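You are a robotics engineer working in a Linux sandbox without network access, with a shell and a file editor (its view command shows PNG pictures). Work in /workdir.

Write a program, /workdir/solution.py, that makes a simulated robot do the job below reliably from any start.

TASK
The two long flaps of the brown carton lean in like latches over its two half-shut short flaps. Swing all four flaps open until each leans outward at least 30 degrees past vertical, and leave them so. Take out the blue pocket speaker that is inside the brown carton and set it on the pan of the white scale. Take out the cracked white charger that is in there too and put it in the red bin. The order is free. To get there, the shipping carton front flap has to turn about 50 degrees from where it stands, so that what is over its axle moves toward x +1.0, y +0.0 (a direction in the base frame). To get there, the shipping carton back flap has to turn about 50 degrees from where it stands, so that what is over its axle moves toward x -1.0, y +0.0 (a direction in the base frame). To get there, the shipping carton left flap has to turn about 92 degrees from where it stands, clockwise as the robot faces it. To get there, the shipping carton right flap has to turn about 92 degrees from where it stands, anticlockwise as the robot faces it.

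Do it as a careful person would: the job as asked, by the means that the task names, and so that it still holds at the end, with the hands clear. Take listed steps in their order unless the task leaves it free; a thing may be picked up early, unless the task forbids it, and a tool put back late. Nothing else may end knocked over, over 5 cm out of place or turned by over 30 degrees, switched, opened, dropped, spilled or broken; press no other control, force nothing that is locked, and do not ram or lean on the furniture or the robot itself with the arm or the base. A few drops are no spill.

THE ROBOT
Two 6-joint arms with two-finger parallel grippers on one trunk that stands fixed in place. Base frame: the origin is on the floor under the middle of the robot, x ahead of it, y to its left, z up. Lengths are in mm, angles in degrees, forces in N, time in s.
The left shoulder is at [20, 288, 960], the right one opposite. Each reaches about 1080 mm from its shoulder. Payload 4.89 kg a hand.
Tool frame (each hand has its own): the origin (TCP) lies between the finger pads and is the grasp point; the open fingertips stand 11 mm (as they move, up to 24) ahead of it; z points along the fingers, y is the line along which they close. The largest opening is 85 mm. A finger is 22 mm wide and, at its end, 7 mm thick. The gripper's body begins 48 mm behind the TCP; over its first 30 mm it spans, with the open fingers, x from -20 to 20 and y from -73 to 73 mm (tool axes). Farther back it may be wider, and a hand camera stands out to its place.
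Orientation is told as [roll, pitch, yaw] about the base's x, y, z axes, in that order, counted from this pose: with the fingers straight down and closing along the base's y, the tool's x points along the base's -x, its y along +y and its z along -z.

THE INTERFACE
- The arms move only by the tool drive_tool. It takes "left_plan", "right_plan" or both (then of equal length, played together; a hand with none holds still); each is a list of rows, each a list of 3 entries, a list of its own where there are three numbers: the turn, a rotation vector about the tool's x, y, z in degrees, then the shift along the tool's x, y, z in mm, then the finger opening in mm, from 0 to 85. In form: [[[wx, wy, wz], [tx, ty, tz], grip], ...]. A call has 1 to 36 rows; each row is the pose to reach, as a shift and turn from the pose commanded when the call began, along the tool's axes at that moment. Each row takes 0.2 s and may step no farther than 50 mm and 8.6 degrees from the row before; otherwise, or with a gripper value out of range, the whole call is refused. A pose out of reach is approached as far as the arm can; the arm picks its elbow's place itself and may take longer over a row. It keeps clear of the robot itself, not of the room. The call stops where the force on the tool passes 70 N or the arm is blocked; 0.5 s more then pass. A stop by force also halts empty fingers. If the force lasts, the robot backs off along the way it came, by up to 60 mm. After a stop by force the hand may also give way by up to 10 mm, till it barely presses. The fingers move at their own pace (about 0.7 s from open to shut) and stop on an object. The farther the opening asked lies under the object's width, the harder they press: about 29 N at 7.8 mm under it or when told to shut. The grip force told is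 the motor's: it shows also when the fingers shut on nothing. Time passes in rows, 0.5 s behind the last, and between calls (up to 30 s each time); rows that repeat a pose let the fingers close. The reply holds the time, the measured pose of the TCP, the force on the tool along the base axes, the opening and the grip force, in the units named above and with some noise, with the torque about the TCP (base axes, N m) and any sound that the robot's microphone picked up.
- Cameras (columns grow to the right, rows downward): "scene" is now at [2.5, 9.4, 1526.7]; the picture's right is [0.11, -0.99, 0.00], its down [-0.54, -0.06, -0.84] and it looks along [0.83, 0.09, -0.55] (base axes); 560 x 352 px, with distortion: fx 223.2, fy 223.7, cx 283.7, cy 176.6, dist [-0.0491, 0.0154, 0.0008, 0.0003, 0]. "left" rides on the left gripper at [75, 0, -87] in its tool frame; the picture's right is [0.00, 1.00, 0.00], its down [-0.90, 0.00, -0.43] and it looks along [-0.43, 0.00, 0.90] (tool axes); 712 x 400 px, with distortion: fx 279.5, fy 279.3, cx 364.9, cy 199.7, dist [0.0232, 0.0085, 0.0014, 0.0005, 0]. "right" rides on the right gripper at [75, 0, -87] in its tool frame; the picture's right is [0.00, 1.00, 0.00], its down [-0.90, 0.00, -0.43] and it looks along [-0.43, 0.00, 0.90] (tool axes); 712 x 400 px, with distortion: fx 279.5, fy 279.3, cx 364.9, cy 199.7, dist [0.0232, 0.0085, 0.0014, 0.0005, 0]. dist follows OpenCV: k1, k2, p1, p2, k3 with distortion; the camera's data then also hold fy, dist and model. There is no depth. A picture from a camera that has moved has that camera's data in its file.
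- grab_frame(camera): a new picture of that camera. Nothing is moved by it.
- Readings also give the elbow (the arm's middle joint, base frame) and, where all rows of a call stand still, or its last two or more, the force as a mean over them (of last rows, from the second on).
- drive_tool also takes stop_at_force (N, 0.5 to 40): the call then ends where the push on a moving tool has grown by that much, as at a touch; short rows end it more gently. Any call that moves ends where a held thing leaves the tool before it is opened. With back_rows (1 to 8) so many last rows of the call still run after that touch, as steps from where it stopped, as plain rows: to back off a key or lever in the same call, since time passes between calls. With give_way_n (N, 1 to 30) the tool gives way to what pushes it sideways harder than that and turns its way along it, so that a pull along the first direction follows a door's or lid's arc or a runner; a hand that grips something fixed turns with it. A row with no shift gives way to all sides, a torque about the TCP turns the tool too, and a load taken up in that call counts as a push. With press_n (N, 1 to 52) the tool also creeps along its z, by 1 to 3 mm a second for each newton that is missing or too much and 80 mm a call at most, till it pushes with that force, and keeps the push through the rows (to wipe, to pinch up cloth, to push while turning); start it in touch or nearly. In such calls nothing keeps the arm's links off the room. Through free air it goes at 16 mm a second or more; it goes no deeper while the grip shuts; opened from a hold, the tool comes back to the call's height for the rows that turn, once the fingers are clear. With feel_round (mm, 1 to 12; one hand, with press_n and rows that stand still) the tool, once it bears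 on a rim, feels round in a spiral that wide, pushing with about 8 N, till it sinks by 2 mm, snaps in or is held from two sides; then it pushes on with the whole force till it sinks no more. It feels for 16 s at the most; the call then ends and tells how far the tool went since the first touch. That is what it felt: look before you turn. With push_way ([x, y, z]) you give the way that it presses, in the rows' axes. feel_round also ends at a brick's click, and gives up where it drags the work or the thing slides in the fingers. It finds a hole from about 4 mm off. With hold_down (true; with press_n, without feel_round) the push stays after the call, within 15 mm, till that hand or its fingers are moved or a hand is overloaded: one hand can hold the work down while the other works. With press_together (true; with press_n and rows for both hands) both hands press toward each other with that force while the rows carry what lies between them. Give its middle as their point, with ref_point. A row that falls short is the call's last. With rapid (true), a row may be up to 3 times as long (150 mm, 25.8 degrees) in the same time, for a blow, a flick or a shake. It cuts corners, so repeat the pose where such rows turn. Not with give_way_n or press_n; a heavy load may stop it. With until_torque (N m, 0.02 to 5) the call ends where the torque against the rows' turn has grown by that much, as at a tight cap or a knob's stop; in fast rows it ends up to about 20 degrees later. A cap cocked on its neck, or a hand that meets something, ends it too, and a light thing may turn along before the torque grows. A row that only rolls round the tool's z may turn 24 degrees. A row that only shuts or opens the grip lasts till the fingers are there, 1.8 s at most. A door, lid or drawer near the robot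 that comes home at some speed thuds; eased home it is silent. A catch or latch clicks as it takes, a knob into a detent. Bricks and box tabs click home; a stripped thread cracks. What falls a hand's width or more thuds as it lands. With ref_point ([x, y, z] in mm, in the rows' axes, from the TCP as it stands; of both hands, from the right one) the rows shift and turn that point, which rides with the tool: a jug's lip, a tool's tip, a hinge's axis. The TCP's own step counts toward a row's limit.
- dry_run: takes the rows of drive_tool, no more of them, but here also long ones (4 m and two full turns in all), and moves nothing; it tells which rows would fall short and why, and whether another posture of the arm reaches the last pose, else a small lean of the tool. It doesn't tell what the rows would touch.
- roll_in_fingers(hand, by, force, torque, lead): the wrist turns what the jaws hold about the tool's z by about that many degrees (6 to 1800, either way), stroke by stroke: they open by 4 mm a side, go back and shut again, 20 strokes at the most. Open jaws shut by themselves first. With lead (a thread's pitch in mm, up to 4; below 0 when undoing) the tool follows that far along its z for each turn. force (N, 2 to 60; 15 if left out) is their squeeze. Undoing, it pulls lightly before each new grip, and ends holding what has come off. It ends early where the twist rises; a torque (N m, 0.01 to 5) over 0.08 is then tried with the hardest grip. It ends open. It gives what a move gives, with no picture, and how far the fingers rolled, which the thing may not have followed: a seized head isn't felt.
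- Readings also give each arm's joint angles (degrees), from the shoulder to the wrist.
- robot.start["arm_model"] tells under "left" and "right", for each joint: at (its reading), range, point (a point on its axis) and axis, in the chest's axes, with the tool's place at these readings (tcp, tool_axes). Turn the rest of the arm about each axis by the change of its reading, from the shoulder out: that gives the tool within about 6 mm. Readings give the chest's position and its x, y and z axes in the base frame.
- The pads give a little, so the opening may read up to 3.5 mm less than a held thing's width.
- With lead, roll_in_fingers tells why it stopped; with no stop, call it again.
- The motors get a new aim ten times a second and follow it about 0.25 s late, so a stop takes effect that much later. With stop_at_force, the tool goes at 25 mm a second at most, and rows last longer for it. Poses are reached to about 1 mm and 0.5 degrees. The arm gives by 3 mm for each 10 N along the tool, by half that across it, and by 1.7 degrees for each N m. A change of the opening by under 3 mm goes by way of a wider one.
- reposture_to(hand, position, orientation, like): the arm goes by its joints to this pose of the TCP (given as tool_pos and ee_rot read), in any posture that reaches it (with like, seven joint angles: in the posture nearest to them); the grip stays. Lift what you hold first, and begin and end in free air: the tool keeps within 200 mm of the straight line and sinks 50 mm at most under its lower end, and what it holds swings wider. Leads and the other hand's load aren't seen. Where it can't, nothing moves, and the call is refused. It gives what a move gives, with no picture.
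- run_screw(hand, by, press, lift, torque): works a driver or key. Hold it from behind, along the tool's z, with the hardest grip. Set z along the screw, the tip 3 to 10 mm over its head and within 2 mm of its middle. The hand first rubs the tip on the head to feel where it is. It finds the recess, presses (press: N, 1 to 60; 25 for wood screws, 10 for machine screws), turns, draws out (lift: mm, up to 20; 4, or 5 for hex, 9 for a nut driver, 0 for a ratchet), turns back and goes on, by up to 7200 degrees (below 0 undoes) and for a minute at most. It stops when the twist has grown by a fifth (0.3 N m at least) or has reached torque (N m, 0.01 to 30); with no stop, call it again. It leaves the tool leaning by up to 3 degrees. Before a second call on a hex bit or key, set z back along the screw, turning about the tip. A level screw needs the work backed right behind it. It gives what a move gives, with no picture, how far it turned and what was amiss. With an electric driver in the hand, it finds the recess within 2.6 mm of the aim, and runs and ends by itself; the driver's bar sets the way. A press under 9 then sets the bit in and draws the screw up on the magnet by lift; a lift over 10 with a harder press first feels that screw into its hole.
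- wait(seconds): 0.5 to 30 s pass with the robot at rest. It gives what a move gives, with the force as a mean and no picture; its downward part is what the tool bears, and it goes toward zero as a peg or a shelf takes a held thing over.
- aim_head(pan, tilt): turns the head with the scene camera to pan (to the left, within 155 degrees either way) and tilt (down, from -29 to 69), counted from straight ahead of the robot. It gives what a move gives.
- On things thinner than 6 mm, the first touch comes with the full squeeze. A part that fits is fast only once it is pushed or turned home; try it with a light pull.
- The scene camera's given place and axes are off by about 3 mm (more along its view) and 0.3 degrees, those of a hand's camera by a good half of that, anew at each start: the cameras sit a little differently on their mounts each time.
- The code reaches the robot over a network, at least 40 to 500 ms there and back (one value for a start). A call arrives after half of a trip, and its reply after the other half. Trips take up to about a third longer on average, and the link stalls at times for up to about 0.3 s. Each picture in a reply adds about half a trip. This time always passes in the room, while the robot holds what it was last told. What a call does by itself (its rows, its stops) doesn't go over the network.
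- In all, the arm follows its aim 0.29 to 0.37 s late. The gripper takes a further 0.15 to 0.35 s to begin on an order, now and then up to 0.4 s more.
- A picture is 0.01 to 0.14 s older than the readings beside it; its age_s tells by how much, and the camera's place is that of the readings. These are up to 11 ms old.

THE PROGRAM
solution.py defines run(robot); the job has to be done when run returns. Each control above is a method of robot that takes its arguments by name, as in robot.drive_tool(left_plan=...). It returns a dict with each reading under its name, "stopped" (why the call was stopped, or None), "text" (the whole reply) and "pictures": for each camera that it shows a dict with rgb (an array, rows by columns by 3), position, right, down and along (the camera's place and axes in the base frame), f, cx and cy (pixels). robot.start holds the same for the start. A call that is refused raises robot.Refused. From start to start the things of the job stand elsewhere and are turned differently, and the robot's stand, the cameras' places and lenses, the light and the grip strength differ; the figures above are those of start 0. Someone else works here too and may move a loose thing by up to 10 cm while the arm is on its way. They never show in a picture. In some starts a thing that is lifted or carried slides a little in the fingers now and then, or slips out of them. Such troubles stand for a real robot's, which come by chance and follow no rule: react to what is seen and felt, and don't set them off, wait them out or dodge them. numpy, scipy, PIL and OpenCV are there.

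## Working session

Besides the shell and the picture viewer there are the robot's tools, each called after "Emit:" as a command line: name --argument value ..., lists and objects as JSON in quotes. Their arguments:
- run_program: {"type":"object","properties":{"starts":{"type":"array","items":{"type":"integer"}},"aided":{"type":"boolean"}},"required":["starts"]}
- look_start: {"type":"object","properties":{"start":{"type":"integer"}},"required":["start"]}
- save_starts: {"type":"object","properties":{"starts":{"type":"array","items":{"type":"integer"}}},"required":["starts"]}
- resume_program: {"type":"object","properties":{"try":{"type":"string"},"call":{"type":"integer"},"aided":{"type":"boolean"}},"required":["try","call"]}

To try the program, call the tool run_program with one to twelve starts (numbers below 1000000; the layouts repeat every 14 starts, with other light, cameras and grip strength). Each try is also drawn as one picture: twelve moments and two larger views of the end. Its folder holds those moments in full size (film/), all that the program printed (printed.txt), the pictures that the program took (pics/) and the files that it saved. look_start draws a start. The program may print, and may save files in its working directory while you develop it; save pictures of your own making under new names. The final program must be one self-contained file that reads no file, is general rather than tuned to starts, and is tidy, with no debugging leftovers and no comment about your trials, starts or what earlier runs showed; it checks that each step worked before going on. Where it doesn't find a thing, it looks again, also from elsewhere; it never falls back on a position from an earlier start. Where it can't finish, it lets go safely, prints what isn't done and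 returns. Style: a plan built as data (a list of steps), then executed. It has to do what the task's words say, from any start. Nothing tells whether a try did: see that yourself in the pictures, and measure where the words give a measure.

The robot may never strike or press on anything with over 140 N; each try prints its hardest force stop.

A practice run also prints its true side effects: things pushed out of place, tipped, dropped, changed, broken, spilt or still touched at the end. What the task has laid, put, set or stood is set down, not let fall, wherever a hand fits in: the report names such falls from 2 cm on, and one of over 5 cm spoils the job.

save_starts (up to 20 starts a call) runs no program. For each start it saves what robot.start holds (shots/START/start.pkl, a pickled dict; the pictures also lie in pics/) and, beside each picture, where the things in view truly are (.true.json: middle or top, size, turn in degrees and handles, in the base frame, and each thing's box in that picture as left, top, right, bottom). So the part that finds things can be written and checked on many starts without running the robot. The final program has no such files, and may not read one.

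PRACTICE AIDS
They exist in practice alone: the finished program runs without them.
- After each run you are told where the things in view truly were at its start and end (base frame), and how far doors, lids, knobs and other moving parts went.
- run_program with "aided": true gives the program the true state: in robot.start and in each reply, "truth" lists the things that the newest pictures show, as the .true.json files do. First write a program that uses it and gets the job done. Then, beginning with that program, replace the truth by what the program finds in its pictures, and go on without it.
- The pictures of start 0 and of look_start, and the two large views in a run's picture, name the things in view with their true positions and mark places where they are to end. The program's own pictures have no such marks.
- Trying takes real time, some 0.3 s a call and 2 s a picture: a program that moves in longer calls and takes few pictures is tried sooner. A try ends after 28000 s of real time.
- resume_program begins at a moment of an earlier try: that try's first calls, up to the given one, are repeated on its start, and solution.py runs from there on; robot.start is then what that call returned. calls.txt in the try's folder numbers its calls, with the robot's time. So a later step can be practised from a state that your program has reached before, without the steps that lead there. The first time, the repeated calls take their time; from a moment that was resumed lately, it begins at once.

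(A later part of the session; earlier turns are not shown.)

View /workdir/view/a.png

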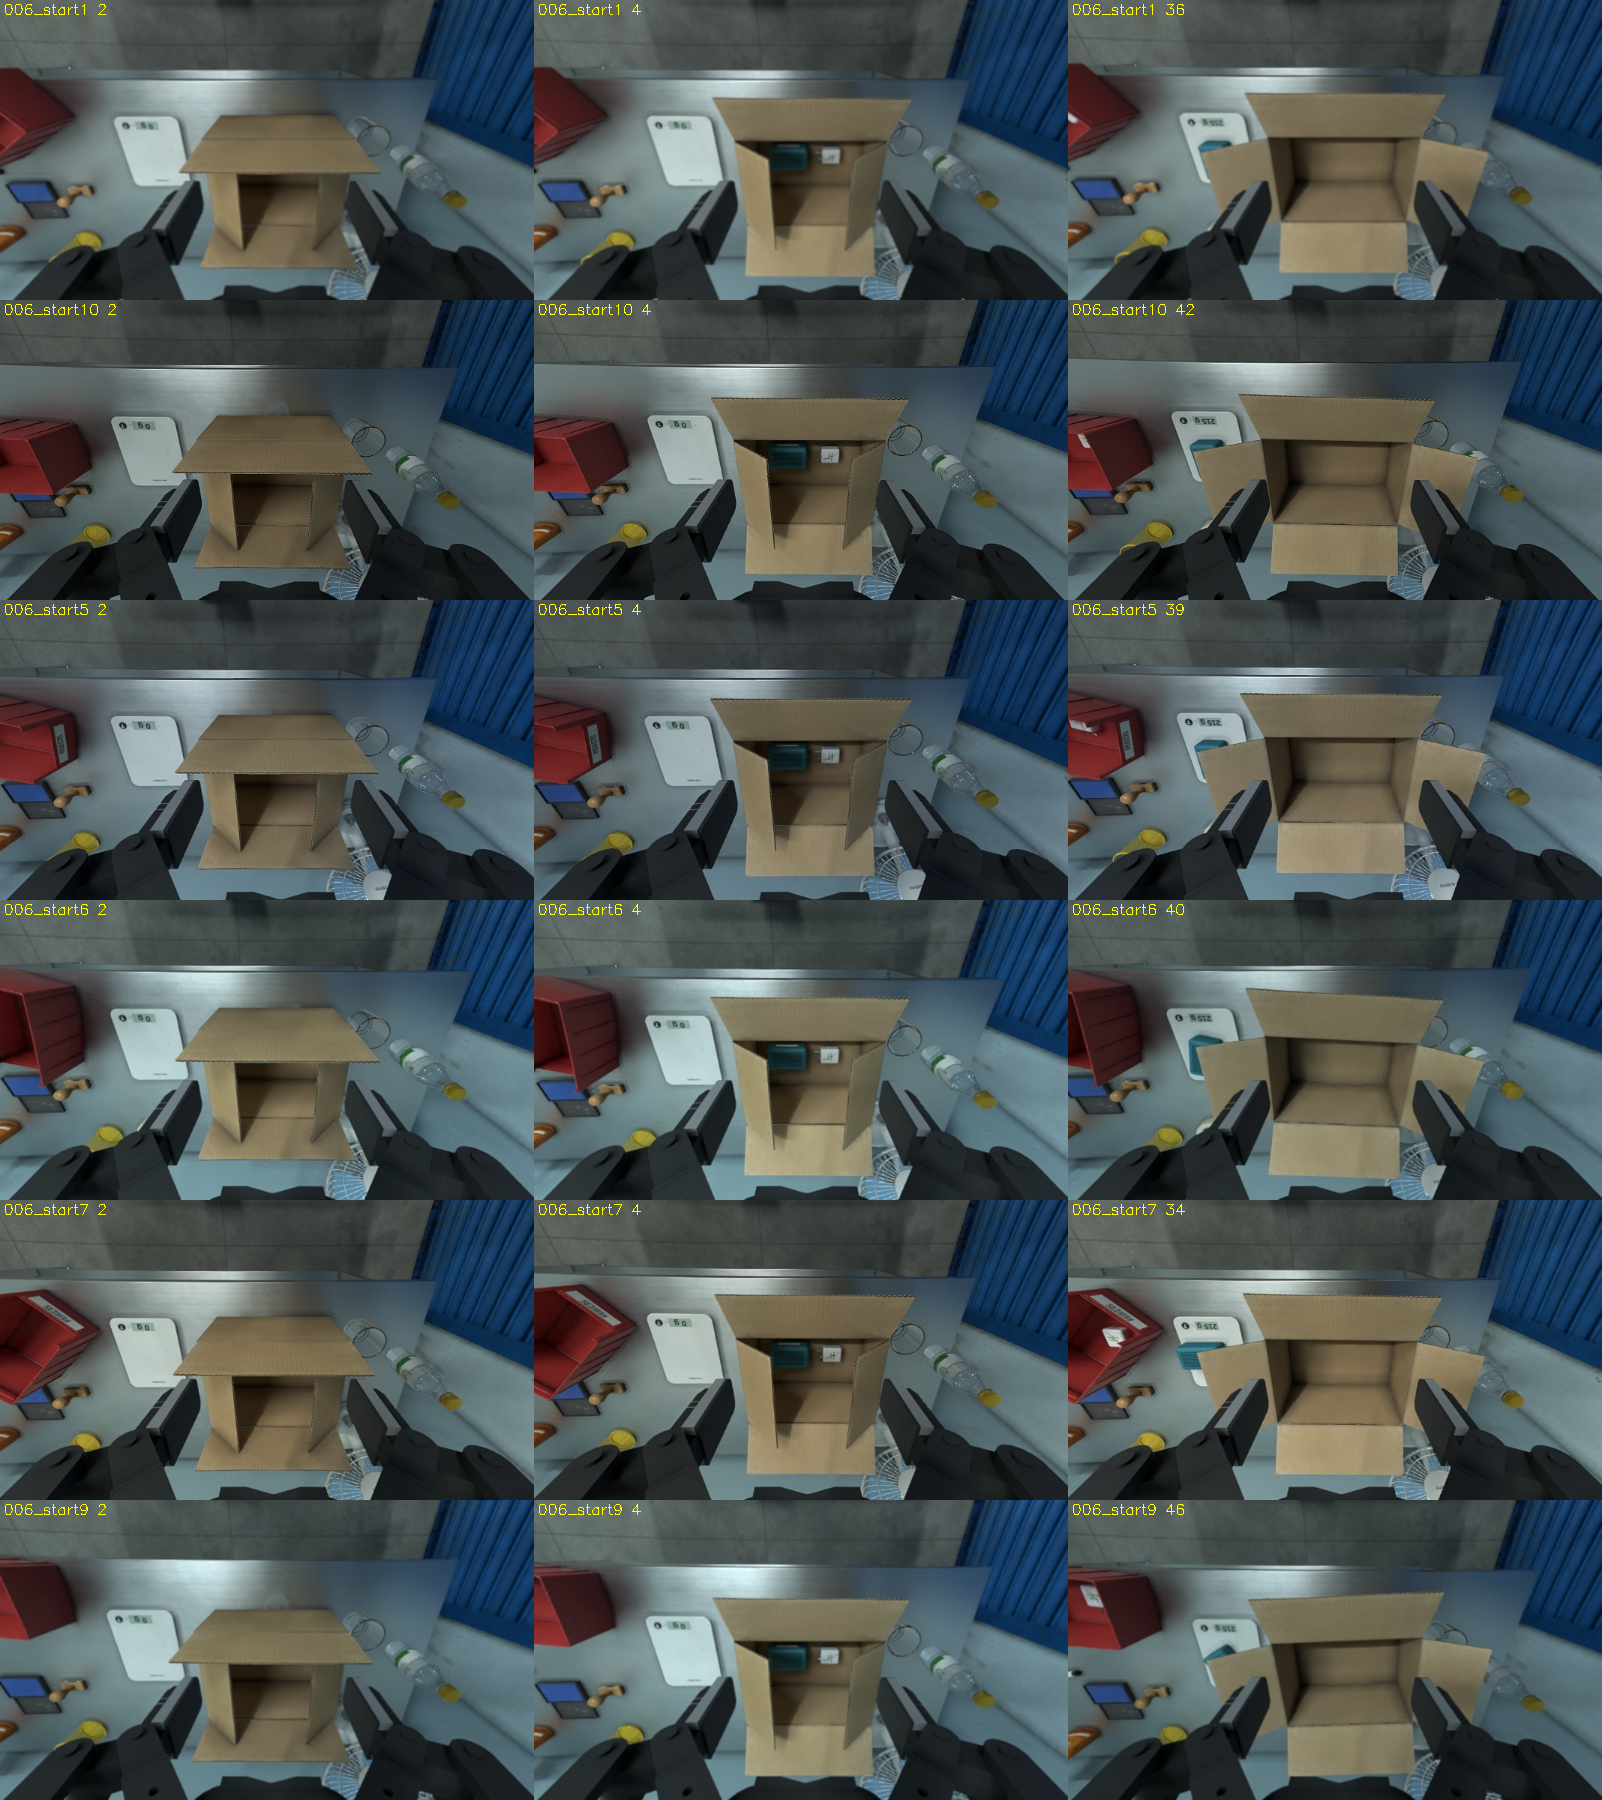

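```bash
cd /workdir && wc -l parts/* tools/* && cat parts/10_head.py parts/20_arm.py
```

```text
  146 parts/10_head.py
  206 parts/20_arm.py
  222 parts/30_see.py
  174 parts/40_plan.py
  347 parts/50_job.py
   51 parts/90_dev.py
   13 tools/chroma.py
   14 tools/data.py
   41 tools/ev1.py
    9 tools/ev2.py
   15 tools/ev3.py
   14 tools/ev4.py
   64 tools/geo0.py
   17 tools/handshape.py
   35 tools/kin.py
   12 tools/sheet.py
   13 tools/summ.py
   20 tools/testfar.py
   36 tools/testplan.py
 1449 total
"""Open the carton's four flaps, put the charger in the red bin and the speaker on the scale.

Lengths are in mm and angles in degrees, in the base frame. A hand pose is
[x, y, z, lean_x, lean_y, spin]: the fingers point down, spun about the vertical and then leaned
toward x and y. The job is the list PLAN at the end of the file.
"""
import contextlib
import itertools
from dataclasses import dataclass, replace

import cv2
import numpy as np
from scipy.ndimage import map_coordinates
from scipy.spatial.transform import Rotation

UP = np.array([0.0, 0.0, 1.0])
HAND_DOWN = np.diag([-1.0, 1.0, -1.0])
OTHER = {"left": "right", "right": "left"}

# ---------------------------------------------------------------- sizes of the things

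BENCH_Z = 860.0
CARTON_SIZE, CARTON_FLOOR = (230.0, 310.0, 170.0), 6.0
SCALE_SIZE, PAN_SIZE, PAN_SHIFT = (220.0, 170.0, 18.0), (140.0, 146.0), 20.0
SCALE_BUTTON = (-86.0, -55.0, 18.0)
BIN_SIZE, BIN_WALL, BIN_FLOOR, BIN_LOW_END, BIN_TAPER = (235.0, 150.0, 125.0), 7.0, 4.0, 73.0, 4.0
THING_SIZE = {"speaker": (108.0, 68.0, 46.0), "charger": (52.0, 46.0, 26.0)}
PRONGS = {"speaker": 0.0, "charger": 18.0}
ROUNDING = {"speaker": 9.0, "charger": 5.0}
CHARGER_CRACK = ((-19.5, -9), (-12, -5.5), (-6.5, -7), (-0.5, 1), (7.5, 0), (13.5, 8.5), (18.5, 10))
CHARGER_PRINT = (((4.3, -12.5), (4.3, 12.5)), ((-4.7, -7.5), (-4.7, 7)))
FLAP_LENGTH = 112.0
FLAP_BITE, FLAP_AIM, FLAP_ENOUGH = 28.0, 57.0, 42.0


@dataclass(frozen=True)
class Flap:
    bearing: float      # the way it opens, from the carton's x
    out: float          # its hinge, from the carton's middle
    height: float       # its hinge, over the bench
    half_width: float
    ajar: float         # its angle past vertical before it is opened


FLAPS = {
    "back": Flap(180, 113, 175, 155, -3),
    "front": Flap(0, 113, 175, 155, -3),
    "right": Flap(90, 153, 170, 110, -45),
    "left": Flap(-90, 153, 170, 110, -45),
}


class Stuck(Exception):
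    """A step cannot be finished."""


class Interrupted(Exception):
    """A move was stopped, or the held thing left the hand."""


# ---------------------------------------------------------------- geometry

def heading(angle):
    angle = np.radians(angle)
    return np.stack([np.cos(angle), np.sin(angle), np.zeros_like(angle)], axis=-1)


def wrapped(angle, period=360.0):
    return (angle + period / 2) % period - period / 2


@dataclass(frozen=True)
class Block:
    """An upright box: the middle of its underside, its turn and its size."""
    x: float
    y: float
    z: float
    yaw: float
    size: tuple

    @property
    def foot(self):
        return np.array([self.x, self.y, self.z])

    @property
    def top(self):
        return self.z + self.size[2]

    @property
    def axes(self):
        return np.column_stack([heading(self.yaw), heading(self.yaw + 90), UP])

    def to_base(self, points):
        return np.asarray(points) @ self.axes.T + self.foot

    def to_own(self, points):
        return (np.asarray(points) - self.foot) @ self.axes

    def covers(self, points, margin=0.0):
        own = np.abs(self.to_own(points)[..., :2])
        return (own <= np.array(self.size[:2]) / 2 + margin).all(axis=-1)

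    def corners(self):
        return self.to_base(np.array(list(itertools.product((-.5, .5), (-.5, .5), (0, 1)))) * self.size)

    def solid(self, slack=0.0):
        return self.foot + UP * self.size[2] / 2, self.axes, np.array(self.size) / 2, slack

    def walls(self, thickness):
        middle, axes, half, _ = self.solid()
        return [(middle + sign * (half[k] - thickness / 2) * axes[:, k], axes,
                 np.where(np.arange(3) == k, thickness / 2, half), 0.0)
                for k in (0, 1) for sign in (-1, 1)]


def flap_frame(carton, flap, angle):
    """The middle of a flap's hinge, the way outward, along the hinge, and up the flap."""
    outward = heading(carton.yaw + flap.bearing)
    hinge = carton.foot + flap.out * outward + flap.height * UP
    angle = np.radians(angle)
    return hinge, outward, np.cross(UP, outward), np.sin(angle) * outward + np.cos(angle) * UP


def flap_solid(carton, flap, angle):
    hinge, _, along, up = flap_frame(carton, flap, angle)
    return (hinge + up * FLAP_LENGTH / 2, np.column_stack([np.cross(along, up), along, up]),
            np.array([2.0, flap.half_width, FLAP_LENGTH / 2]), 0.0)


def pan_of(scale):
    x, y, _ = scale.to_base([PAN_SHIFT, 0, 0])
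    return Block(x, y, scale.top, scale.yaw, (*PAN_SIZE, 0.0))


def gaps(points, radii, solids):
    """For each set of balls, its least distance from the solids (middle, axes, half size, slack)."""
    points = points.astype(np.float32)
    least = np.full(points.shape[:-1], np.inf, np.float32)
    for middle, axes, half, slack in solids:
        over = np.abs((points - np.float32(middle)) @ np.float32(axes)) - np.float32(half)
        outside = np.maximum(over, 0)
        inside = np.minimum(np.maximum(np.maximum(over[..., 0], over[..., 1]), over[..., 2]), 0)
        least = np.minimum(least, np.sqrt(np.einsum("...i,...i", outside, outside)) + inside + slack)
    return (least - radii).min(axis=-1)


# ---------------------------------------------------------------- the arms

def tool_axes(poses):
    poses = np.atleast_2d(poses)
    zero = np.zeros(len(poses))
    lean = Rotation.from_rotvec(np.column_stack([poses[:, 4], -poses[:, 3], zero]), degrees=True)
    spin = Rotation.from_rotvec(np.column_stack([zero, zero, poses[:, 5]]), degrees=True)
    return lean.as_matrix() @ spin.as_matrix() @ HAND_DOWN


def fingertip(opening):
    """How far the fingertips stand ahead of the TCP."""
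    return 11 + 13 * (1 - (min(max(opening, 0), 85) / 85) ** 2.5)


def hand_balls(opening, density=1):
    """Balls (x, y, z, radius; tool frame) that outline the fingers, the body and the camera."""
    tip, half = fingertip(opening), opening / 2
    joints = np.array([(half + 4, tip - 4, 4), (half + 6, tip - 14, 5), (half + 6, tip - 28, 6),
                       (half + 25, tip - 50, 7), (56 + 0.13 * opening, -62 - 0.27 * opening, 7)])
    finger = np.column_stack([np.interp(np.linspace(0, 4, 4 * density + 1), range(5), k) for k in joints.T])
    balls = [(x, side * y, z, r) for side in (-1, 1) for x in np.linspace(-7, 7, density + 1) for y, z, r in finger]
    balls += [(0, y, -75, 20) for y in (-22, 0, 22)] + [(0, 0, z, 39) for z in (-115, -145, -175)]
    balls += [(-48, y, z, 6) for y in (-14, 14) for z in (-91, -116)] + [(52, 0, -115, 7)]
    balls += [(x, y, z, 4) for y in (-9, 9) for x, z in ((70, -95), (86, -88), (93, -104), (77, -112))]
    return np.array(balls, float)


def densify(waypoints, step, turn=7.0):
    """Poses through the waypoints in short steps; each waypoint comes twice, so no corner is cut."""
    path = []
    for a, b in zip(waypoints, waypoints[1:]):
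        swing = np.hypot(*(b - a)[3:5]) + abs(b[5] - a[5])
        count = int(np.ceil(max(np.linalg.norm(b[:3] - a[:3]) / step, swing / turn, 1)))
        path += [a + (b - a) * k / count for k in range(1, count + 1)] + [b]


def raised(pose, by):
    return pose + np.array([0, 0, by, 0, 0, 0])


class Arm:
    """The reach and the outline of one arm, elbow up."""
    LINK_RADIUS, SPARE_REACH, TWIST_LIMIT = 40.0, 5.0, 168.0

    def __init__(self, hand, start):
        model = start["arm_model"][hand]
        joints = np.array(model["point"]) + start["chest position"]
        across = np.array(model["axis"][1])
        planar = joints - np.outer(joints @ across, across)
        self.side = 1 if hand == "left" else -1
        self.base = joints[0]
        self.upper, self.fore = (np.linalg.norm(planar[b] - planar[a]) for a, b in ((1, 3), (3, 4)))
        self.offset = abs((joints[5] - joints[0]) @ across)
        self.wrist_width = abs((joints[5] - joints[4]) @ across)
        to_tcp = np.array(model["tcp"]) - model["point"][5]
        self.wrist_length, self.tool = (abs(to_tcp @ model["axis"][k]) for k in (5, 6))

    def posture(self, poses):
        """For each pose: the reach to spare, the last joint's angle and balls along the links."""
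        axes = tool_axes(poses)
        x, z = axes[:, :, 0], axes[:, :, 2]
        neck = poses[:, :3] - self.tool * z
        dx, dy = (neck - self.base)[:, :2].T
        bearing = np.degrees(np.arctan2(dy, dx) + self.side * np.arcsin(np.minimum(self.offset / np.hypot(dx, dy), 1)))
        ahead, across = heading(bearing), heading(bearing + 90)
        link = np.cross(z, across)
        link /= np.linalg.norm(link, axis=1, keepdims=True)
        wrist = neck - self.wrist_length * link
        out, up = ((wrist - self.base) * ahead).sum(axis=1), wrist[:, 2] - self.base[2]
        span = np.hypot(out, up)
        bend = np.arccos(np.clip((self.upper ** 2 + span ** 2 - self.fore ** 2) / (2 * self.upper * span), -1, 1))
        rise = (np.arctan2(up, out) + bend)[:, None]
        elbow = self.base + self.upper * (np.cos(rise) * ahead + np.sin(rise) * UP)
        twist = np.degrees(np.arctan2((np.cross(link, x) * z).sum(axis=1), -(link * x).sum(axis=1)))
        twist += 360 * np.round((poses[:, 5] - bearing - twist) / 360)
        forearm_end = wrist + self.wrist_width * self.side * across
        balls = [neck + t * z for t in (-20, 10, 40)] + [wrist + t * link for t in (-15, 20, 60)]
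        balls += [wrist + t * self.side * across for t in (30, 60, 90, 120, 147)]
        balls += [forearm_end + t * (elbow - forearm_end) for t in np.arange(0.08, 1, 0.08)]
        return self.upper + self.fore - self.SPARE_REACH - span, twist, np.stack(balls, axis=1)

    def outline(self, poses, opening, density=1):
        """Balls round the arm and its hand at each pose, and their radii."""
        links, hand = self.posture(poses)[2], hand_balls(opening, density)
        placed = poses[:, None, :3] + hand[:, :3] @ tool_axes(poses).transpose(0, 2, 1)
        return np.concatenate([links, placed], axis=1), np.r_[np.full(links.shape[1], self.LINK_RADIUS), hand[:, 3]]

    def clearance(self, poses, opening, solids):
        """The room that each pose leaves round the arm; -inf where it cannot be reached."""
        spare, twist, _ = self.posture(poses)
        reached = (spare >= 3) & (np.abs(twist) <= self.TWIST_LIMIT)
        room = np.full(len(poses), -np.inf)
        if reached.any():
            room[reached] = gaps(*self.outline(poses[reached], opening), solids)
        return room

    def first_reached(self, trials, spare):
        """Of each row of trial poses, the first with that much reach to spare."""
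        short = self.posture(trials.reshape(-1, 6))[0].reshape(trials.shape[:2]) - spare
        return trials[np.arange(len(trials)), np.minimum(short, 0).argmax(axis=1)]

    def drawn_in(self, poses):
        """The poses, each drawn back toward the robot as far as it takes to reach it."""
        poses = poses.copy()
        short = self.posture(poses)[0] < 0
        if short.any():
            back = np.outer(np.arange(0.0, 300.0, 1.5), [1, 0, 0, 0, 0, 0])
            poses[short] = self.first_reached(poses[short, None] - back, 0.0)
        return poses

    def leaned(self, pose, pivot):
        """The pose, leaned outward about the point `pivot` ahead of the TCP until it is well in reach."""
        centre = pose[:3] + pivot * tool_axes(pose)[0, :, 2]
        outward = centre[:2] - self.base[:2]
        trials = np.repeat(pose[None], 61, axis=0)
        trials[:, 3:5] += np.outer(np.arange(61.0), outward / np.linalg.norm(outward))
        trials[:, :3] = centre - pivot * tool_axes(trials)[:, :, 2]
        return self.first_reached(trials[None], 15.0)[0]


class Body:
    """The robot, moved by poses in the base frame."""
    TRAVEL_Z = 1185.0

    def __init__(self, robot):
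        self.robot, self.reading = robot, robot.start
        self.arms = {hand: Arm(hand, robot.start) for hand in OTHER}
        self.grip = {hand: 85.0 for hand in OTHER}
        self.held = {hand: None for hand in OTHER}

    def axes(self, hand):
        return Rotation.from_euler("xyz", self.reading[hand + "_ee_rot"], degrees=True).as_matrix() @ HAND_DOWN

    def pose(self, hand):
        axes, joints = self.axes(hand), self.reading[hand + "_joint angles"]
        z = axes[:, 2]
        lean = np.degrees(np.arctan2(np.hypot(*z[:2]), -z[2])) * z[:2] / max(np.hypot(*z[:2]), 1e-9)
        spun = tool_axes(np.r_[0, 0, 0, lean, 0])[0].T @ axes
        roughly = self.arms[hand].side * (joints[6] - joints[0])
        spin = roughly + wrapped(-np.degrees(np.arctan2(spun[1, 0], spun[0, 0])) - roughly)
        return np.r_[self.reading[hand + "_tool_pos"], lean, spin]

    def opening(self, hand):
        return self.reading[hand + "_grip_width"]

    def drive(self, hand, path, **options):
        """Follow a path; gives the reason if it was stopped."""
        for first in range(0, len(path), 36):
            part, here, axes = path[first:first + 36], self.pose(hand)[:3], self.axes(hand)
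            turns = Rotation.from_matrix(axes.T @ tool_axes(part)).as_rotvec(degrees=True)
            rows = [[turn.tolist(), shift.tolist(), float(self.grip[hand])]
                    for turn, shift in zip(turns, (part[:, :3] - here) @ axes)]
            self.reading = self.robot.drive_tool(**{hand + "_plan": rows}, **options)
            reason = self.reading["stopped"]
            if self.held[hand] and (self.opening(hand) < self.held[hand] / 3 or "left the tool" in (reason or "")):
                self.held[hand] = None
                raise Interrupted("the thing has left the hand")
            if reason:
                return reason
        return None

    def path_to(self, hand, waypoints, step):
        here = self.pose(hand)
        path = self.arms[hand].drawn_in(densify([here, *waypoints], step, turn=6.0))
        return np.array([pose for a, b in zip([here, *path], path) for pose in densify([a, b], 44.0)[:-1]])

    def move(self, hand, *waypoints, step=35.0):
        reason = self.drive(hand, self.path_to(hand, waypoints, step))
        if reason:
            raise Interrupted(reason)

    def feel(self, hand, *waypoints, force=5.0, step=5.0):
        """Move slowly; tells whether something ended the move."""
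        return self.drive(hand, self.path_to(hand, waypoints, step), stop_at_force=force) is not None

    def travel(self, hand, pose, step=35.0):
        """Go up clear of everything on the bench, across, and down to the pose."""
        ends = [raised(end, max(self.TRAVEL_Z - end[2], 0)) for end in (self.pose(hand), pose)]
        self.move(hand, *ends, pose, step=step)

    def rise(self, hand, step=25.0):
        here = self.pose(hand)
        if here[2] < self.TRAVEL_Z - 5:
            self.move(hand, raised(here, self.TRAVEL_Z - here[2]), step=step)

    def set_grip(self, hand, opening):
        self.grip[hand] = opening
        self.reading = self.robot.drive_tool(**{hand + "_plan": [[[0, 0, 0], [0, 0, 0], float(opening)]] * 3})

    def park(self, hand):
        self.travel(hand, np.array([430.0, self.arms[hand].base[1], 1300.0, 0.0, 0.0, 0.0]))

    def point_at(self, hand, target, distance, spin):
        """Aim the fingers, and so the camera, at a target from a distance."""
        self.travel(hand, self.arms[hand].leaned(raised(np.r_[target, 0, 0, spin], distance), distance))

    def aim_head(self, pan, tilt):
        self.reading = self.robot.aim_head(pan=float(pan), tilt=float(tilt))

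    def view(self, camera):
        picture = self.robot.grab_frame(camera=camera)["pictures"][camera]
        return View(picture, [self.arms[hand].outline(self.pose(hand)[None], self.opening(hand), 4) for hand in OTHER])
```

```bash
cd /workdir && cat parts/30_see.py
```

```text
# ---------------------------------------------------------------- seeing

BOX_EDGES = np.array([(a, a | bit) for a in range(8) for bit in (1, 2, 4) if not a & bit])
ALONG_EDGE = np.linspace(0.12, 0.88, 8)[:, None]
NEIGHBOURS = np.array(list(itertools.product((-1.0, 0.0, 1.0), (-1.0, 0.0, 1.0), (0.0,), (-1.0, 0.0, 1.0))))


@dataclass(frozen=True)
class Shape:
    """What to look for: the corners of some boxes, grown by a rounding, that stand out in a cue."""
    cue: str
    parts: list
    rounding: float = 0.0


class View:
    """One undistorted picture, with its cues: maps that are higher on a thing than beside it."""

    def __init__(self, picture, outlines):
        lens = np.array([[picture["f"], 0, picture["cx"]], [0, picture["fy"], picture["cy"]], [0, 0, 1]])
        self.eye, self.focus = np.asarray(picture["position"], float), picture["f"]
        self.matrix = lens @ np.array([picture[axis] for axis in ("right", "down", "along")])

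        def undistorted(image):
            return cv2.undistort(image.astype(np.float32), lens, np.asarray(picture["dist"], float))

        red, green, blue = cv2.split(np.log(cv2.GaussianBlur(undistorted(picture["rgb"]), (0, 0), 0.6) + 4))
        self.light, self.pink, warm = (red + green + blue) / 3, (red + blue) / 2 - green, red - blue
        self.cues = {
            "carton": 4 * warm - 8 * np.maximum(self.pink, 0),
            "bin": 10 * np.clip(self.pink, -0.05, 0.25),
            "scale": 5 * self.light,
            "speaker": 4 * (green - red) - 8 * np.maximum(np.abs(blue - green - 0.15) - 0.25, 0),
            "charger": 80 * np.maximum(0.04 - np.abs(self.pink - 0.04), -0.13) + 2 * self.light - 3 * warm,
        }
        hidden = cv2.dilate(np.uint8(undistorted(np.ones_like(red)) < 0.99), np.ones((5, 5)))
        for points, radii in outlines:
            for pixel, depth, radius in zip(*self.project(points[0]), radii):
                if depth > radius + 25:
                    cv2.circle(hidden, tuple(int(k) for k in pixel), int((radius + 2) * self.focus / depth), 1, -1)
        self.blank = np.where(hidden > 0, np.nan, 0).astype(np.float32)

    def project(self, points):
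        """The pixels of points, and their depths."""
        seen = (points - self.eye) @ self.matrix.T
        return seen[..., :2] / np.maximum(seen[..., 2:], 1.0), seen[..., 2]

    def at(self, image, points):
        """The image at the points; NaN outside it and where the robot is in the way."""
        pixels = np.moveaxis(self.project(np.asarray(points))[0][..., ::-1], -1, 0)
        return map_coordinates(image + self.blank, pixels, order=1, cval=np.nan)

    def from_above(self, image, centre, reach):
        """The image as it lies on the centre's level, `reach` round it, at a pixel to the mm."""
        to_pixels = self.matrix @ np.column_stack([np.eye(3, 2), centre - self.eye - (reach, reach, 0)])
        return cv2.warpPerspective(image, to_pixels, (2 * reach + 1,) * 2, borderMode=cv2.BORDER_REPLICATE,
                                   flags=cv2.INTER_LINEAR | cv2.WARP_INVERSE_MAP)

    def outline_match(self, shape, poses, slack, closed=0.0):
        """For each pose (x, y, z, yaw): the mm of the shape's outline that show, less some if all lie on one side."""
        blur = np.clip(0.5 * slack * self.focus / np.median(np.linalg.norm(poses[:, :3] - self.eye, axis=1)), 0.7, 8)
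        image = cv2.GaussianBlur(self.cues[shape.cue], (0, 0), blur)
        found, lopsided = np.zeros(len(poses)), np.zeros((len(poses), 3))
        axes = np.stack([heading(poses[:, 3]), heading(poses[:, 3] + 90), np.tile(UP, (len(poses), 1))], axis=1)
        for corners in shape.parts:
            rays = poses[:, None, :3] - self.eye + corners @ axes
            starts, ends = rays[:, BOX_EDGES[:, 0]], rays[:, BOX_EDGES[:, 1]]
            normals = np.cross(starts, ends)
            normals /= np.linalg.norm(normals, axis=-1, keepdims=True) + 1e-9
            sides = normals @ rays.transpose(0, 2, 1)
            outward = 1.0 * (sides.max(axis=-1) < 1e-3) - (sides.min(axis=-1) > -1e-3)
            which, edge = np.nonzero(outward)
            start, end, normal = starts[which, edge], ends[which, edge], (normals * outward[..., None])[which, edge]
            distance = np.linalg.norm(start + end, axis=1) / 2
            points = (self.eye + start + shape.rounding * normal)[:, None] + ALONG_EDGE * (end - start)[:, None]
            aside = (normal * (2 * blur * distance / self.focus)[:, None])[:, None]
            contrast = np.nan_to_num(self.at(image, points - aside) - self.at(image, points + aside))
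            length = np.linalg.norm(np.cross(start, end), axis=1) / distance + shape.rounding
            shown = length * (contrast / (1 + np.abs(contrast))).mean(axis=1)
            np.add.at(found, which, shown)
            np.add.at(lopsided, which, shown[:, None] * normal)
        return found - closed * np.linalg.norm(lopsided, axis=1)

    def girth(self, shape, pose):
        """The length of the shape's whole outline, in mm."""
        rays = Block(*pose, ()).to_base(np.vstack(shape.parts)) - self.eye
        middle = rays.mean(axis=0)
        flat = (rays * (middle @ middle) / (rays @ middle)[:, None]) @ np.linalg.svd(middle[None])[2][1:].T
        return cv2.arcLength(cv2.convexHull(np.float32(flat)), True) + 2 * np.pi * shape.rounding

    def fit(self, shape, poses, step, turn, closed=0.0):
        """Home in from poses that lie `step` and `turn` apart; gives the share of the outline seen, and the pose."""
        middles = poses[:, :3] + np.vstack(shape.parts)[:, 2].mean() * UP
        poses = poses[np.argsort(-self.at(cv2.dilate(self.cues[shape.cue], np.ones((9, 9))), middles))[:12000]]
        while True:
            found = self.outline_match(shape, poses, step, closed)
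            poses = poses[np.argsort(-found)[:16]]
            if step < 0.8:
                return found.max() / self.girth(shape, poses[0]), poses[0]
            step, turn = step / 2, turn / 2
            poses = np.unique((poses[:, None] + NEIGHBOURS * (step, step, 0, turn)).reshape(-1, 4), axis=0)


def grid(centre, reach, step, yaws):
    """Poses (x, y, z, yaw) round a point."""
    offsets = step * np.arange(-(reach // step), reach // step + 1)
    return np.stack(np.meshgrid(centre[0] + offsets, centre[1] + offsets, centre[2], yaws), axis=-1).reshape(-1, 4)


def corners_of(solid):
    middle, axes, half, _ = solid
    return middle + (np.array(list(itertools.product((-1, 1), repeat=3))) * half) @ axes.T


def at_origin(size, z=0.0):
    return Block(0.0, 0.0, z, 0.0, size)


def find_large(view, shape, size, guess, yaws):
    """Find a large thing round the guess or, with no guess, anywhere on the bench."""
    if guess:
        share, pose = view.fit(shape, grid(guess.foot, 110, 10, guess.yaw + np.arange(-15, 16, 5)), 10, 5)
    else:
        poses = grid((750, 0, BENCH_Z), 800, 20, yaws)
        share, pose = view.fit(shape, poses[np.abs(poses[:, 0] - 750) < 330], 20, yaws[1] - yaws[0])
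    return Block(*pose, size) if share > (0.3 if guess else 0.45) else None


def flap_corners(name, angle):
    return corners_of(flap_solid(at_origin(CARTON_SIZE), FLAPS[name], angle))


def find_carton(view, guess, flaps):
    parts = [at_origin(CARTON_SIZE).corners()] + [flap_corners(name, angle) for name, angle in flaps.items()]
    return find_large(view, Shape("carton", parts), CARTON_SIZE, guess, np.arange(-30, 31, 10))


def flap_angle(sightings, name):
    """The angle past vertical at which a flap's outline shows best in some views, each with the carton seen in it."""
    def shown(angle):
        shape = Shape("carton", [flap_corners(name, angle)])
        return sum(view.outline_match(shape, np.array([[*carton.foot, carton.yaw]]), 4.0)[0] for view, carton in sightings)

    return max(np.arange(FLAPS[name].ajar - 6.0, 68.0, 2.0), key=shown)


def find_bin(view, guess):
    low_end = at_origin((*BIN_SIZE[:2], BIN_LOW_END)).walls(BIN_WALL)[0]
    parts = np.array([corners_of(wall) for wall in [low_end, *at_origin(BIN_SIZE).walls(BIN_WALL)[1:]]])
    parts[..., :2] -= np.sign(parts[..., :2]) * BIN_TAPER * (1 - parts[..., 2:] / BIN_SIZE[2])
    return find_large(view, Shape("bin", parts), BIN_SIZE, guess, np.arange(-180, 180, 12))


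def find_scale(view, guess):
    top = at_origin((*SCALE_SIZE[:2], 1.0), SCALE_SIZE[2] - 1).corners()
    scale = find_large(view, Shape("scale", [top]), SCALE_SIZE, guess, np.arange(-90, 90, 10))
    if scale and not guess:
        ways = scale, replace(scale, yaw=wrapped(scale.yaw + 180))
        shade = cv2.erode(view.light, np.ones((5, 5)))
        return min(ways, key=lambda way: view.at(shade, [way.to_base(SCALE_BUTTON)])[0])
    return scale


def charger_marks():
    """The charger's top at a pixel to the mm, as dark and green marks: a crack and two lines of print."""
    crack, words = np.zeros((2, 39 * 8, 45 * 8), np.float32)
    cv2.polylines(crack, [np.int32(8 * (np.array(CHARGER_CRACK) + (22.5, 19.5)))], False, 1.0, 8)
    cv2.polylines(words, np.int32(8 * (np.array(CHARGER_PRINT) + (22.5, 19.5))), False, 1.0, 30)
    marks = cv2.resize(np.dstack([1.5 * crack + 0.6 * words, 0.6 * words]), (45, 39), interpolation=cv2.INTER_AREA)
    return cv2.GaussianBlur(marks, (0, 0), 1.0)


def match_marks(view, centre, reach, yaws):
    """How well the charger's marks match at best on the centre's level, and where: x, y, yaw."""
    half, marks, best = int(reach) + 30, charger_marks(), (-1.0, None)
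    pixels_to_the_mm = view.focus / (view.eye[2] - centre[2])
    image = cv2.GaussianBlur(np.dstack([view.light, 3 * view.pink]), (0, 0), pixels_to_the_mm / 2)
    plan = cv2.GaussianBlur(view.from_above(image, centre, half), (0, 0), 0.6)
    plan = cv2.morphologyEx(plan, cv2.MORPH_BLACKHAT, cv2.getStructuringElement(cv2.MORPH_ELLIPSE, (9, 9)))
    noise_floor = np.float32(np.indices(plan.shape).sum(axis=0) % 2 * 0.016)
    for yaw in yaws:
        turned = cv2.warpAffine(plan, cv2.getRotationMatrix2D((half, half), float(yaw), 1), plan.shape[:2])
        _, score, _, (column, row) = cv2.minMaxLoc(cv2.matchTemplate(turned + noise_floor, marks, cv2.TM_CCOEFF_NORMED))
        if score > best[0]:
            best = score, (*Block(*centre, yaw, ()).to_base([column + 22 - half, row + 19 - half, 0])[:2], yaw)
    return best


def find_by_marks(view, near, reach, floor_at):
    """The charger, if it lies face up within reach of a point."""
    size = THING_SIZE["charger"]
    levels = np.unique(floor_at(grid(near, reach, 10, [0])[:, :3]))
    levels = levels[np.diff(levels, prepend=0) > 8]
    score, (x, y, yaw) = max(match_marks(view, (*near[:2], z + size[2]), reach, range(0, 360, 10)) for z in levels)
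    for _ in range(2):
        floor = float(floor_at(np.array([x, y, 0])))
        score, (x, y, yaw) = match_marks(view, (x, y, floor + size[2]), 15, yaw + np.arange(-6, 7))
    return Block(x, y, floor, wrapped(yaw), size) if score > 0.68 else None


def ways_to_lie(name):
    """The thing's length, width and height on each of its faces."""
    sides = THING_SIZE[name]
    return [(*sides[:k], *sides[k + 1:], sides[k]) for k in range(3)]


def find_by_outline(view, name, sizes, near, reach, floor_at, least=0.48, closed=0.8):
    """The thing within reach of a point, lying in one of the given ways."""
    poses, rounding, found = grid(near, reach, 6, np.arange(-90, 90, 15)), ROUNDING[name], []
    poses[:, 2] = floor_at(poses[:, :3])
    for size in sizes:
        core = at_origin(np.array(size) - 2 * rounding, rounding).corners()
        found.append((*view.fit(Shape(name, [core], rounding), poses, 6, 15, closed), size))
    share, pose, size = max(found, key=lambda entry: entry[0])
    return Block(*pose, size) if share > least else None


def agree(one, other, within):
    turn = abs(wrapped(one.yaw - other.yaw, 180))
    return one.size == other.size and np.linalg.norm(one.foot - other.foot) < within and turn < 15
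```

```bash
cd /workdir && cat parts/40_plan.py
```

```text
# ---------------------------------------------------------------- choosing how to grip and where to set down

AMPLE_ROOM, GOOD_ROOM, TIGHT_ROOM = 22.0, 9.0, 3.0
SPINS = np.arange(-210.0, 211.0, 15.0)


@dataclass(frozen=True)
class Hold:
    """How a hand holds a thing: tilted and shifted toward the hand camera's side, along the thing."""
    hand: str
    tilt: float
    shift: float


@dataclass(frozen=True)
class Reach:
    """A pose of a hand at a thing, and the way to it: straight down, or along the fingers."""
    pose: np.ndarray
    slanted: bool

    def above(self, height):
        way = -tool_axes(self.pose)[0, :, 2] if self.slanted else UP
        return self.pose + np.r_[way * height / way[2], 0, 0, 0]

    def top(self):
        return self.above(Body.TRAVEL_Z - self.pose[2])


def open_width(size):
    return min(size[1] + 20.0, 85.0)


def hold_poses(size, spots, tilt, shift, roll=0.0):
    """The hand's poses on a thing that stands at the spots (x, y, z, the hand's spin)."""
    camera_side, sideways = -heading(spots[:, 3]), heading(spots[:, 3] + 90)
    depth = min(0.54 * size[2], 24.0)
    pads = spots[:, :3] + shift * camera_side + (size[2] - depth / 2) * UP
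    poses = np.column_stack([pads, (tilt * camera_side + roll * sideways)[:, :2], spots[:, 3]])
    poses[:, :3] -= (fingertip(size[1]) - depth / 2) * tool_axes(poses)[:, :, 2]
    return poses


def spots_in(place, alongs, acrosses):
    points = place.to_base([(a, b, 0) for a in alongs for b in acrosses])
    return np.array([(*point, spin) for point in points for spin in wrapped(place.yaw, 15) + SPINS])


def rim_points(name, size, spots):
    """Points round the top of a thing at each spot, with room for prongs at either end."""
    length, width = size[0] / 2, size[1] / 2
    own = [(a * length, b * width) for a in (-1, 0, 1) for b in (-1, 1)]
    own += [(a * (length + PRONGS[name]), b * 9.0) for a in (-1, 1) for b in (-1, 1)]
    return np.stack([spots[:, :3] + a * heading(spots[:, 3]) + b * heading(spots[:, 3] + 90) + size[2] * UP
                     for a, b in own], axis=1)


class Planner:
    """Rates grips and spots for one thing by the room that they leave round the arm."""

    def __init__(self, arms, name, thing, solids, least):
        self.arms, self.name, self.thing, self.size = arms, name, thing, thing.size
        self.solids, self.least = solids, least

    def holds(self, hand):
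        spare = self.size[0] / 2 - 40
        shifts = (0.0, -spare, spare) if spare > 10 else (0.0,)
        return [Hold(hand, tilt, shift) for tilt in np.arange(-25.0, 26.0, 5.0) for shift in shifts]

    def room(self, hold, spots, roll=0.0):
        poses = hold_poses(self.size, spots, hold.tilt, hold.shift, roll)
        return np.minimum(self.arms[hold.hand].clearance(poses, open_width(self.size), self.solids), AMPLE_ROOM)

    def room_on_the_way(self, hand, reach, opening):
        arm = self.arms[hand]
        path = arm.drawn_in(densify([reach.pose, reach.top()], 20.0))
        return min(gaps(*arm.outline(path, opening), self.solids).min(), AMPLE_ROOM)

    def best_reach(self, hand, poses, rooms, costs, opening, slants):
        """Of poses with that room round them, the best to get to: its score, its reach and its place in the list."""
        scores, best = np.where(rooms >= self.least, rooms - costs, -np.inf), (-np.inf, None, None)
        for k, slanted in itertools.product(np.argsort(-scores)[:12], slants):
            if scores[k] - 3 * slanted > best[0]:
                reach = Reach(poses[k], slanted)
                room = min(rooms[k], self.room_on_the_way(hand, reach, opening))
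                if room >= self.least and room - costs[k] - 3 * slanted > best[0]:
                    best = room - costs[k] - 3 * slanted, reach, k
        return best

    def spot_rooms(self, hold, spots):
        return np.minimum(self.room(hold, spots), gaps(rim_points(self.name, self.size, spots), 0.0, self.solids))

    def best_spot(self, hold, spots, costs):
        """The score and the reach to set the thing down best with this hold, and which of the spots that is."""
        poses = hold_poses(self.size, spots, hold.tilt, hold.shift)
        return self.best_reach(hold.hand, poses, self.spot_rooms(hold, spots), costs, open_width(self.size), [False])

    def best_grasp(self, hold):
        """The score and the reach to take the thing best with this hold."""
        spots = np.array([(*self.thing.foot, wrapped(self.thing.yaw, 180) + turn) for turn in (-180, 0, 180)])
        rolls = np.array([0.0, -6.0, 6.0, -12.0, 12.0])
        poses = np.vstack([hold_poses(self.size, spots, hold.tilt, hold.shift, roll) for roll in rolls])
        rooms = np.minimum(self.arms[hold.hand].clearance(poses, open_width(self.size), self.solids), AMPLE_ROOM)
        costs = 0.7 * np.abs(rolls).repeat(len(spots)) + 0.02 * np.abs(poses[:, 5])
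        return self.best_reach(hold.hand, poses, rooms, costs, open_width(self.size), [False, True])[:2]

    def best_hold(self, hand, spots, costs):
        """The hold and the reach that serve best to bring the thing to one of the spots."""
        best = (-np.inf, None, None)
        rated = [(0.1 * abs(hold.tilt) + 0.2 * abs(hold.shift), hold) for hold in self.holds(hand)]
        for cost, hold in sorted(rated, key=lambda pair: pair[0]):
            grasp_score, grasp = self.best_grasp(hold)
            if grasp and grasp_score + AMPLE_ROOM - costs.min() - cost > best[0]:
                score = grasp_score + self.best_spot(hold, spots, costs)[0] - cost
                if score > best[0]:
                    best = score, hold, grasp
        return best[1:]

    def relay_costs(self, hand, spots, goal_spots, goal_costs):
        """What each spot costs the hand that is to take the thing on from there to its goal."""
        best = np.full(len(spots), -np.inf)
        for hold in self.holds(hand):
            rooms = self.spot_rooms(hold, goal_spots)
            onward = np.where(rooms >= self.least, rooms - goal_costs, -np.inf).max()
            for turn in (-360, -180, 0, 180, 360) if np.isfinite(onward) else ():
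                rooms = self.room(hold, spots + (0, 0, 0, turn))
                best = np.maximum(best, np.where(rooms >= self.least, rooms + onward, -np.inf))
        return best.max() - best if np.isfinite(best.max()) else np.full(len(spots), np.inf)

    def best_drag(self, hand, floor_at):
        """A shift that makes room to grip the thing, and the reach that puts the shut fingertips on top of it."""
        thing, rated = self.thing, []
        for bearing, length in itertools.product(thing.yaw + np.arange(0, 360, 30), (30.0, 50.0, 75.0)):
            shift = length * heading(bearing)
            track = np.array([(*(thing.foot + share * shift), thing.yaw) for share in np.linspace(0, 1, 5)])
            free = gaps(rim_points(self.name, self.size, track), 0.0, self.solids)
            if free[1:].min() >= min(free[0], 4.0) and (floor_at(track[:, :3]) == thing.z).all():
                there = Planner(self.arms, self.name, Block(*track[-1], self.size), self.solids, self.least)
                score = max(there.best_grasp(Hold(hand, tilt, 0.0))[0] for tilt in (-20.0, -10.0, 0.0, 10.0, 20.0))
                rated.append((score - 0.1 * length, shift))
        leans = [(0.0, 0.0)] + [lean * heading(way)[:2] for lean in (10, 20, 30) for way in range(0, 360, 45)]
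        for score, shift in sorted(rated, key=lambda pair: -pair[0])[:8]:
            touch = thing.foot + self.size[2] * UP + (self.size[1] / 2 - 15) * shift / np.linalg.norm(shift)
            poses = np.array([(*touch, *lean, spin) for lean in leans for spin in SPINS])
            poses[:, :3] -= fingertip(0) * tool_axes(poses)[:, :, 2]
            ends = [self.arms[hand].clearance(poses + np.r_[k * shift, 0, 0, 0], 0.0, self.solids) for k in (0, 1)]
            costs = 0.3 * np.hypot(poses[:, 3], poses[:, 4]) + 0.02 * np.abs(poses[:, 5])
            reach = self.best_reach(hand, poses, np.minimum(np.minimum(*ends), AMPLE_ROOM), costs, 0.0, [False, True])[1]
            if reach and np.isfinite(score):
                return shift, reach
        return None, None


def bin_spots(red_bin):
    floor = replace(red_bin, z=red_bin.z + BIN_FLOOR)
    spots = spots_in(floor, (-15, 0, 15), np.arange(-20, 21, 4))
    return spots, 0.05 * np.abs(floor.to_own(spots[:, :3])[:, 0]) + 0.005 * np.abs(spots[:, 3])


def pan_spots(scale, size):
    """Spots that leave the whole thing on the pan."""
    pan = pan_of(scale)
    spots = spots_in(pan, (-24, -12, 0, 12), (-12, 0, 12))
    spots = spots[[pan.covers(Block(*spot, size).corners(), -3.0).all() for spot in spots]]
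    return spots, 0.15 * np.linalg.norm(spots[:, :3] - pan.foot, axis=1) + 0.005 * np.abs(spots[:, 3])


def relay_spots(scale, size):
    """Spots on the scale, clear of its button, where one hand can leave a thing for the other."""
    pan, button = pan_of(scale), scale.to_base(SCALE_BUTTON)
    spots = spots_in(pan, (-48, -30, -10), (-10, 15, 38))
    spots = spots[[not Block(*spot, size).covers(button, 30.0) for spot in spots]]
    return spots, 0.1 * np.linalg.norm(spots[:, :3] - pan.foot, axis=1) + 0.005 * np.abs(spots[:, 3])
```

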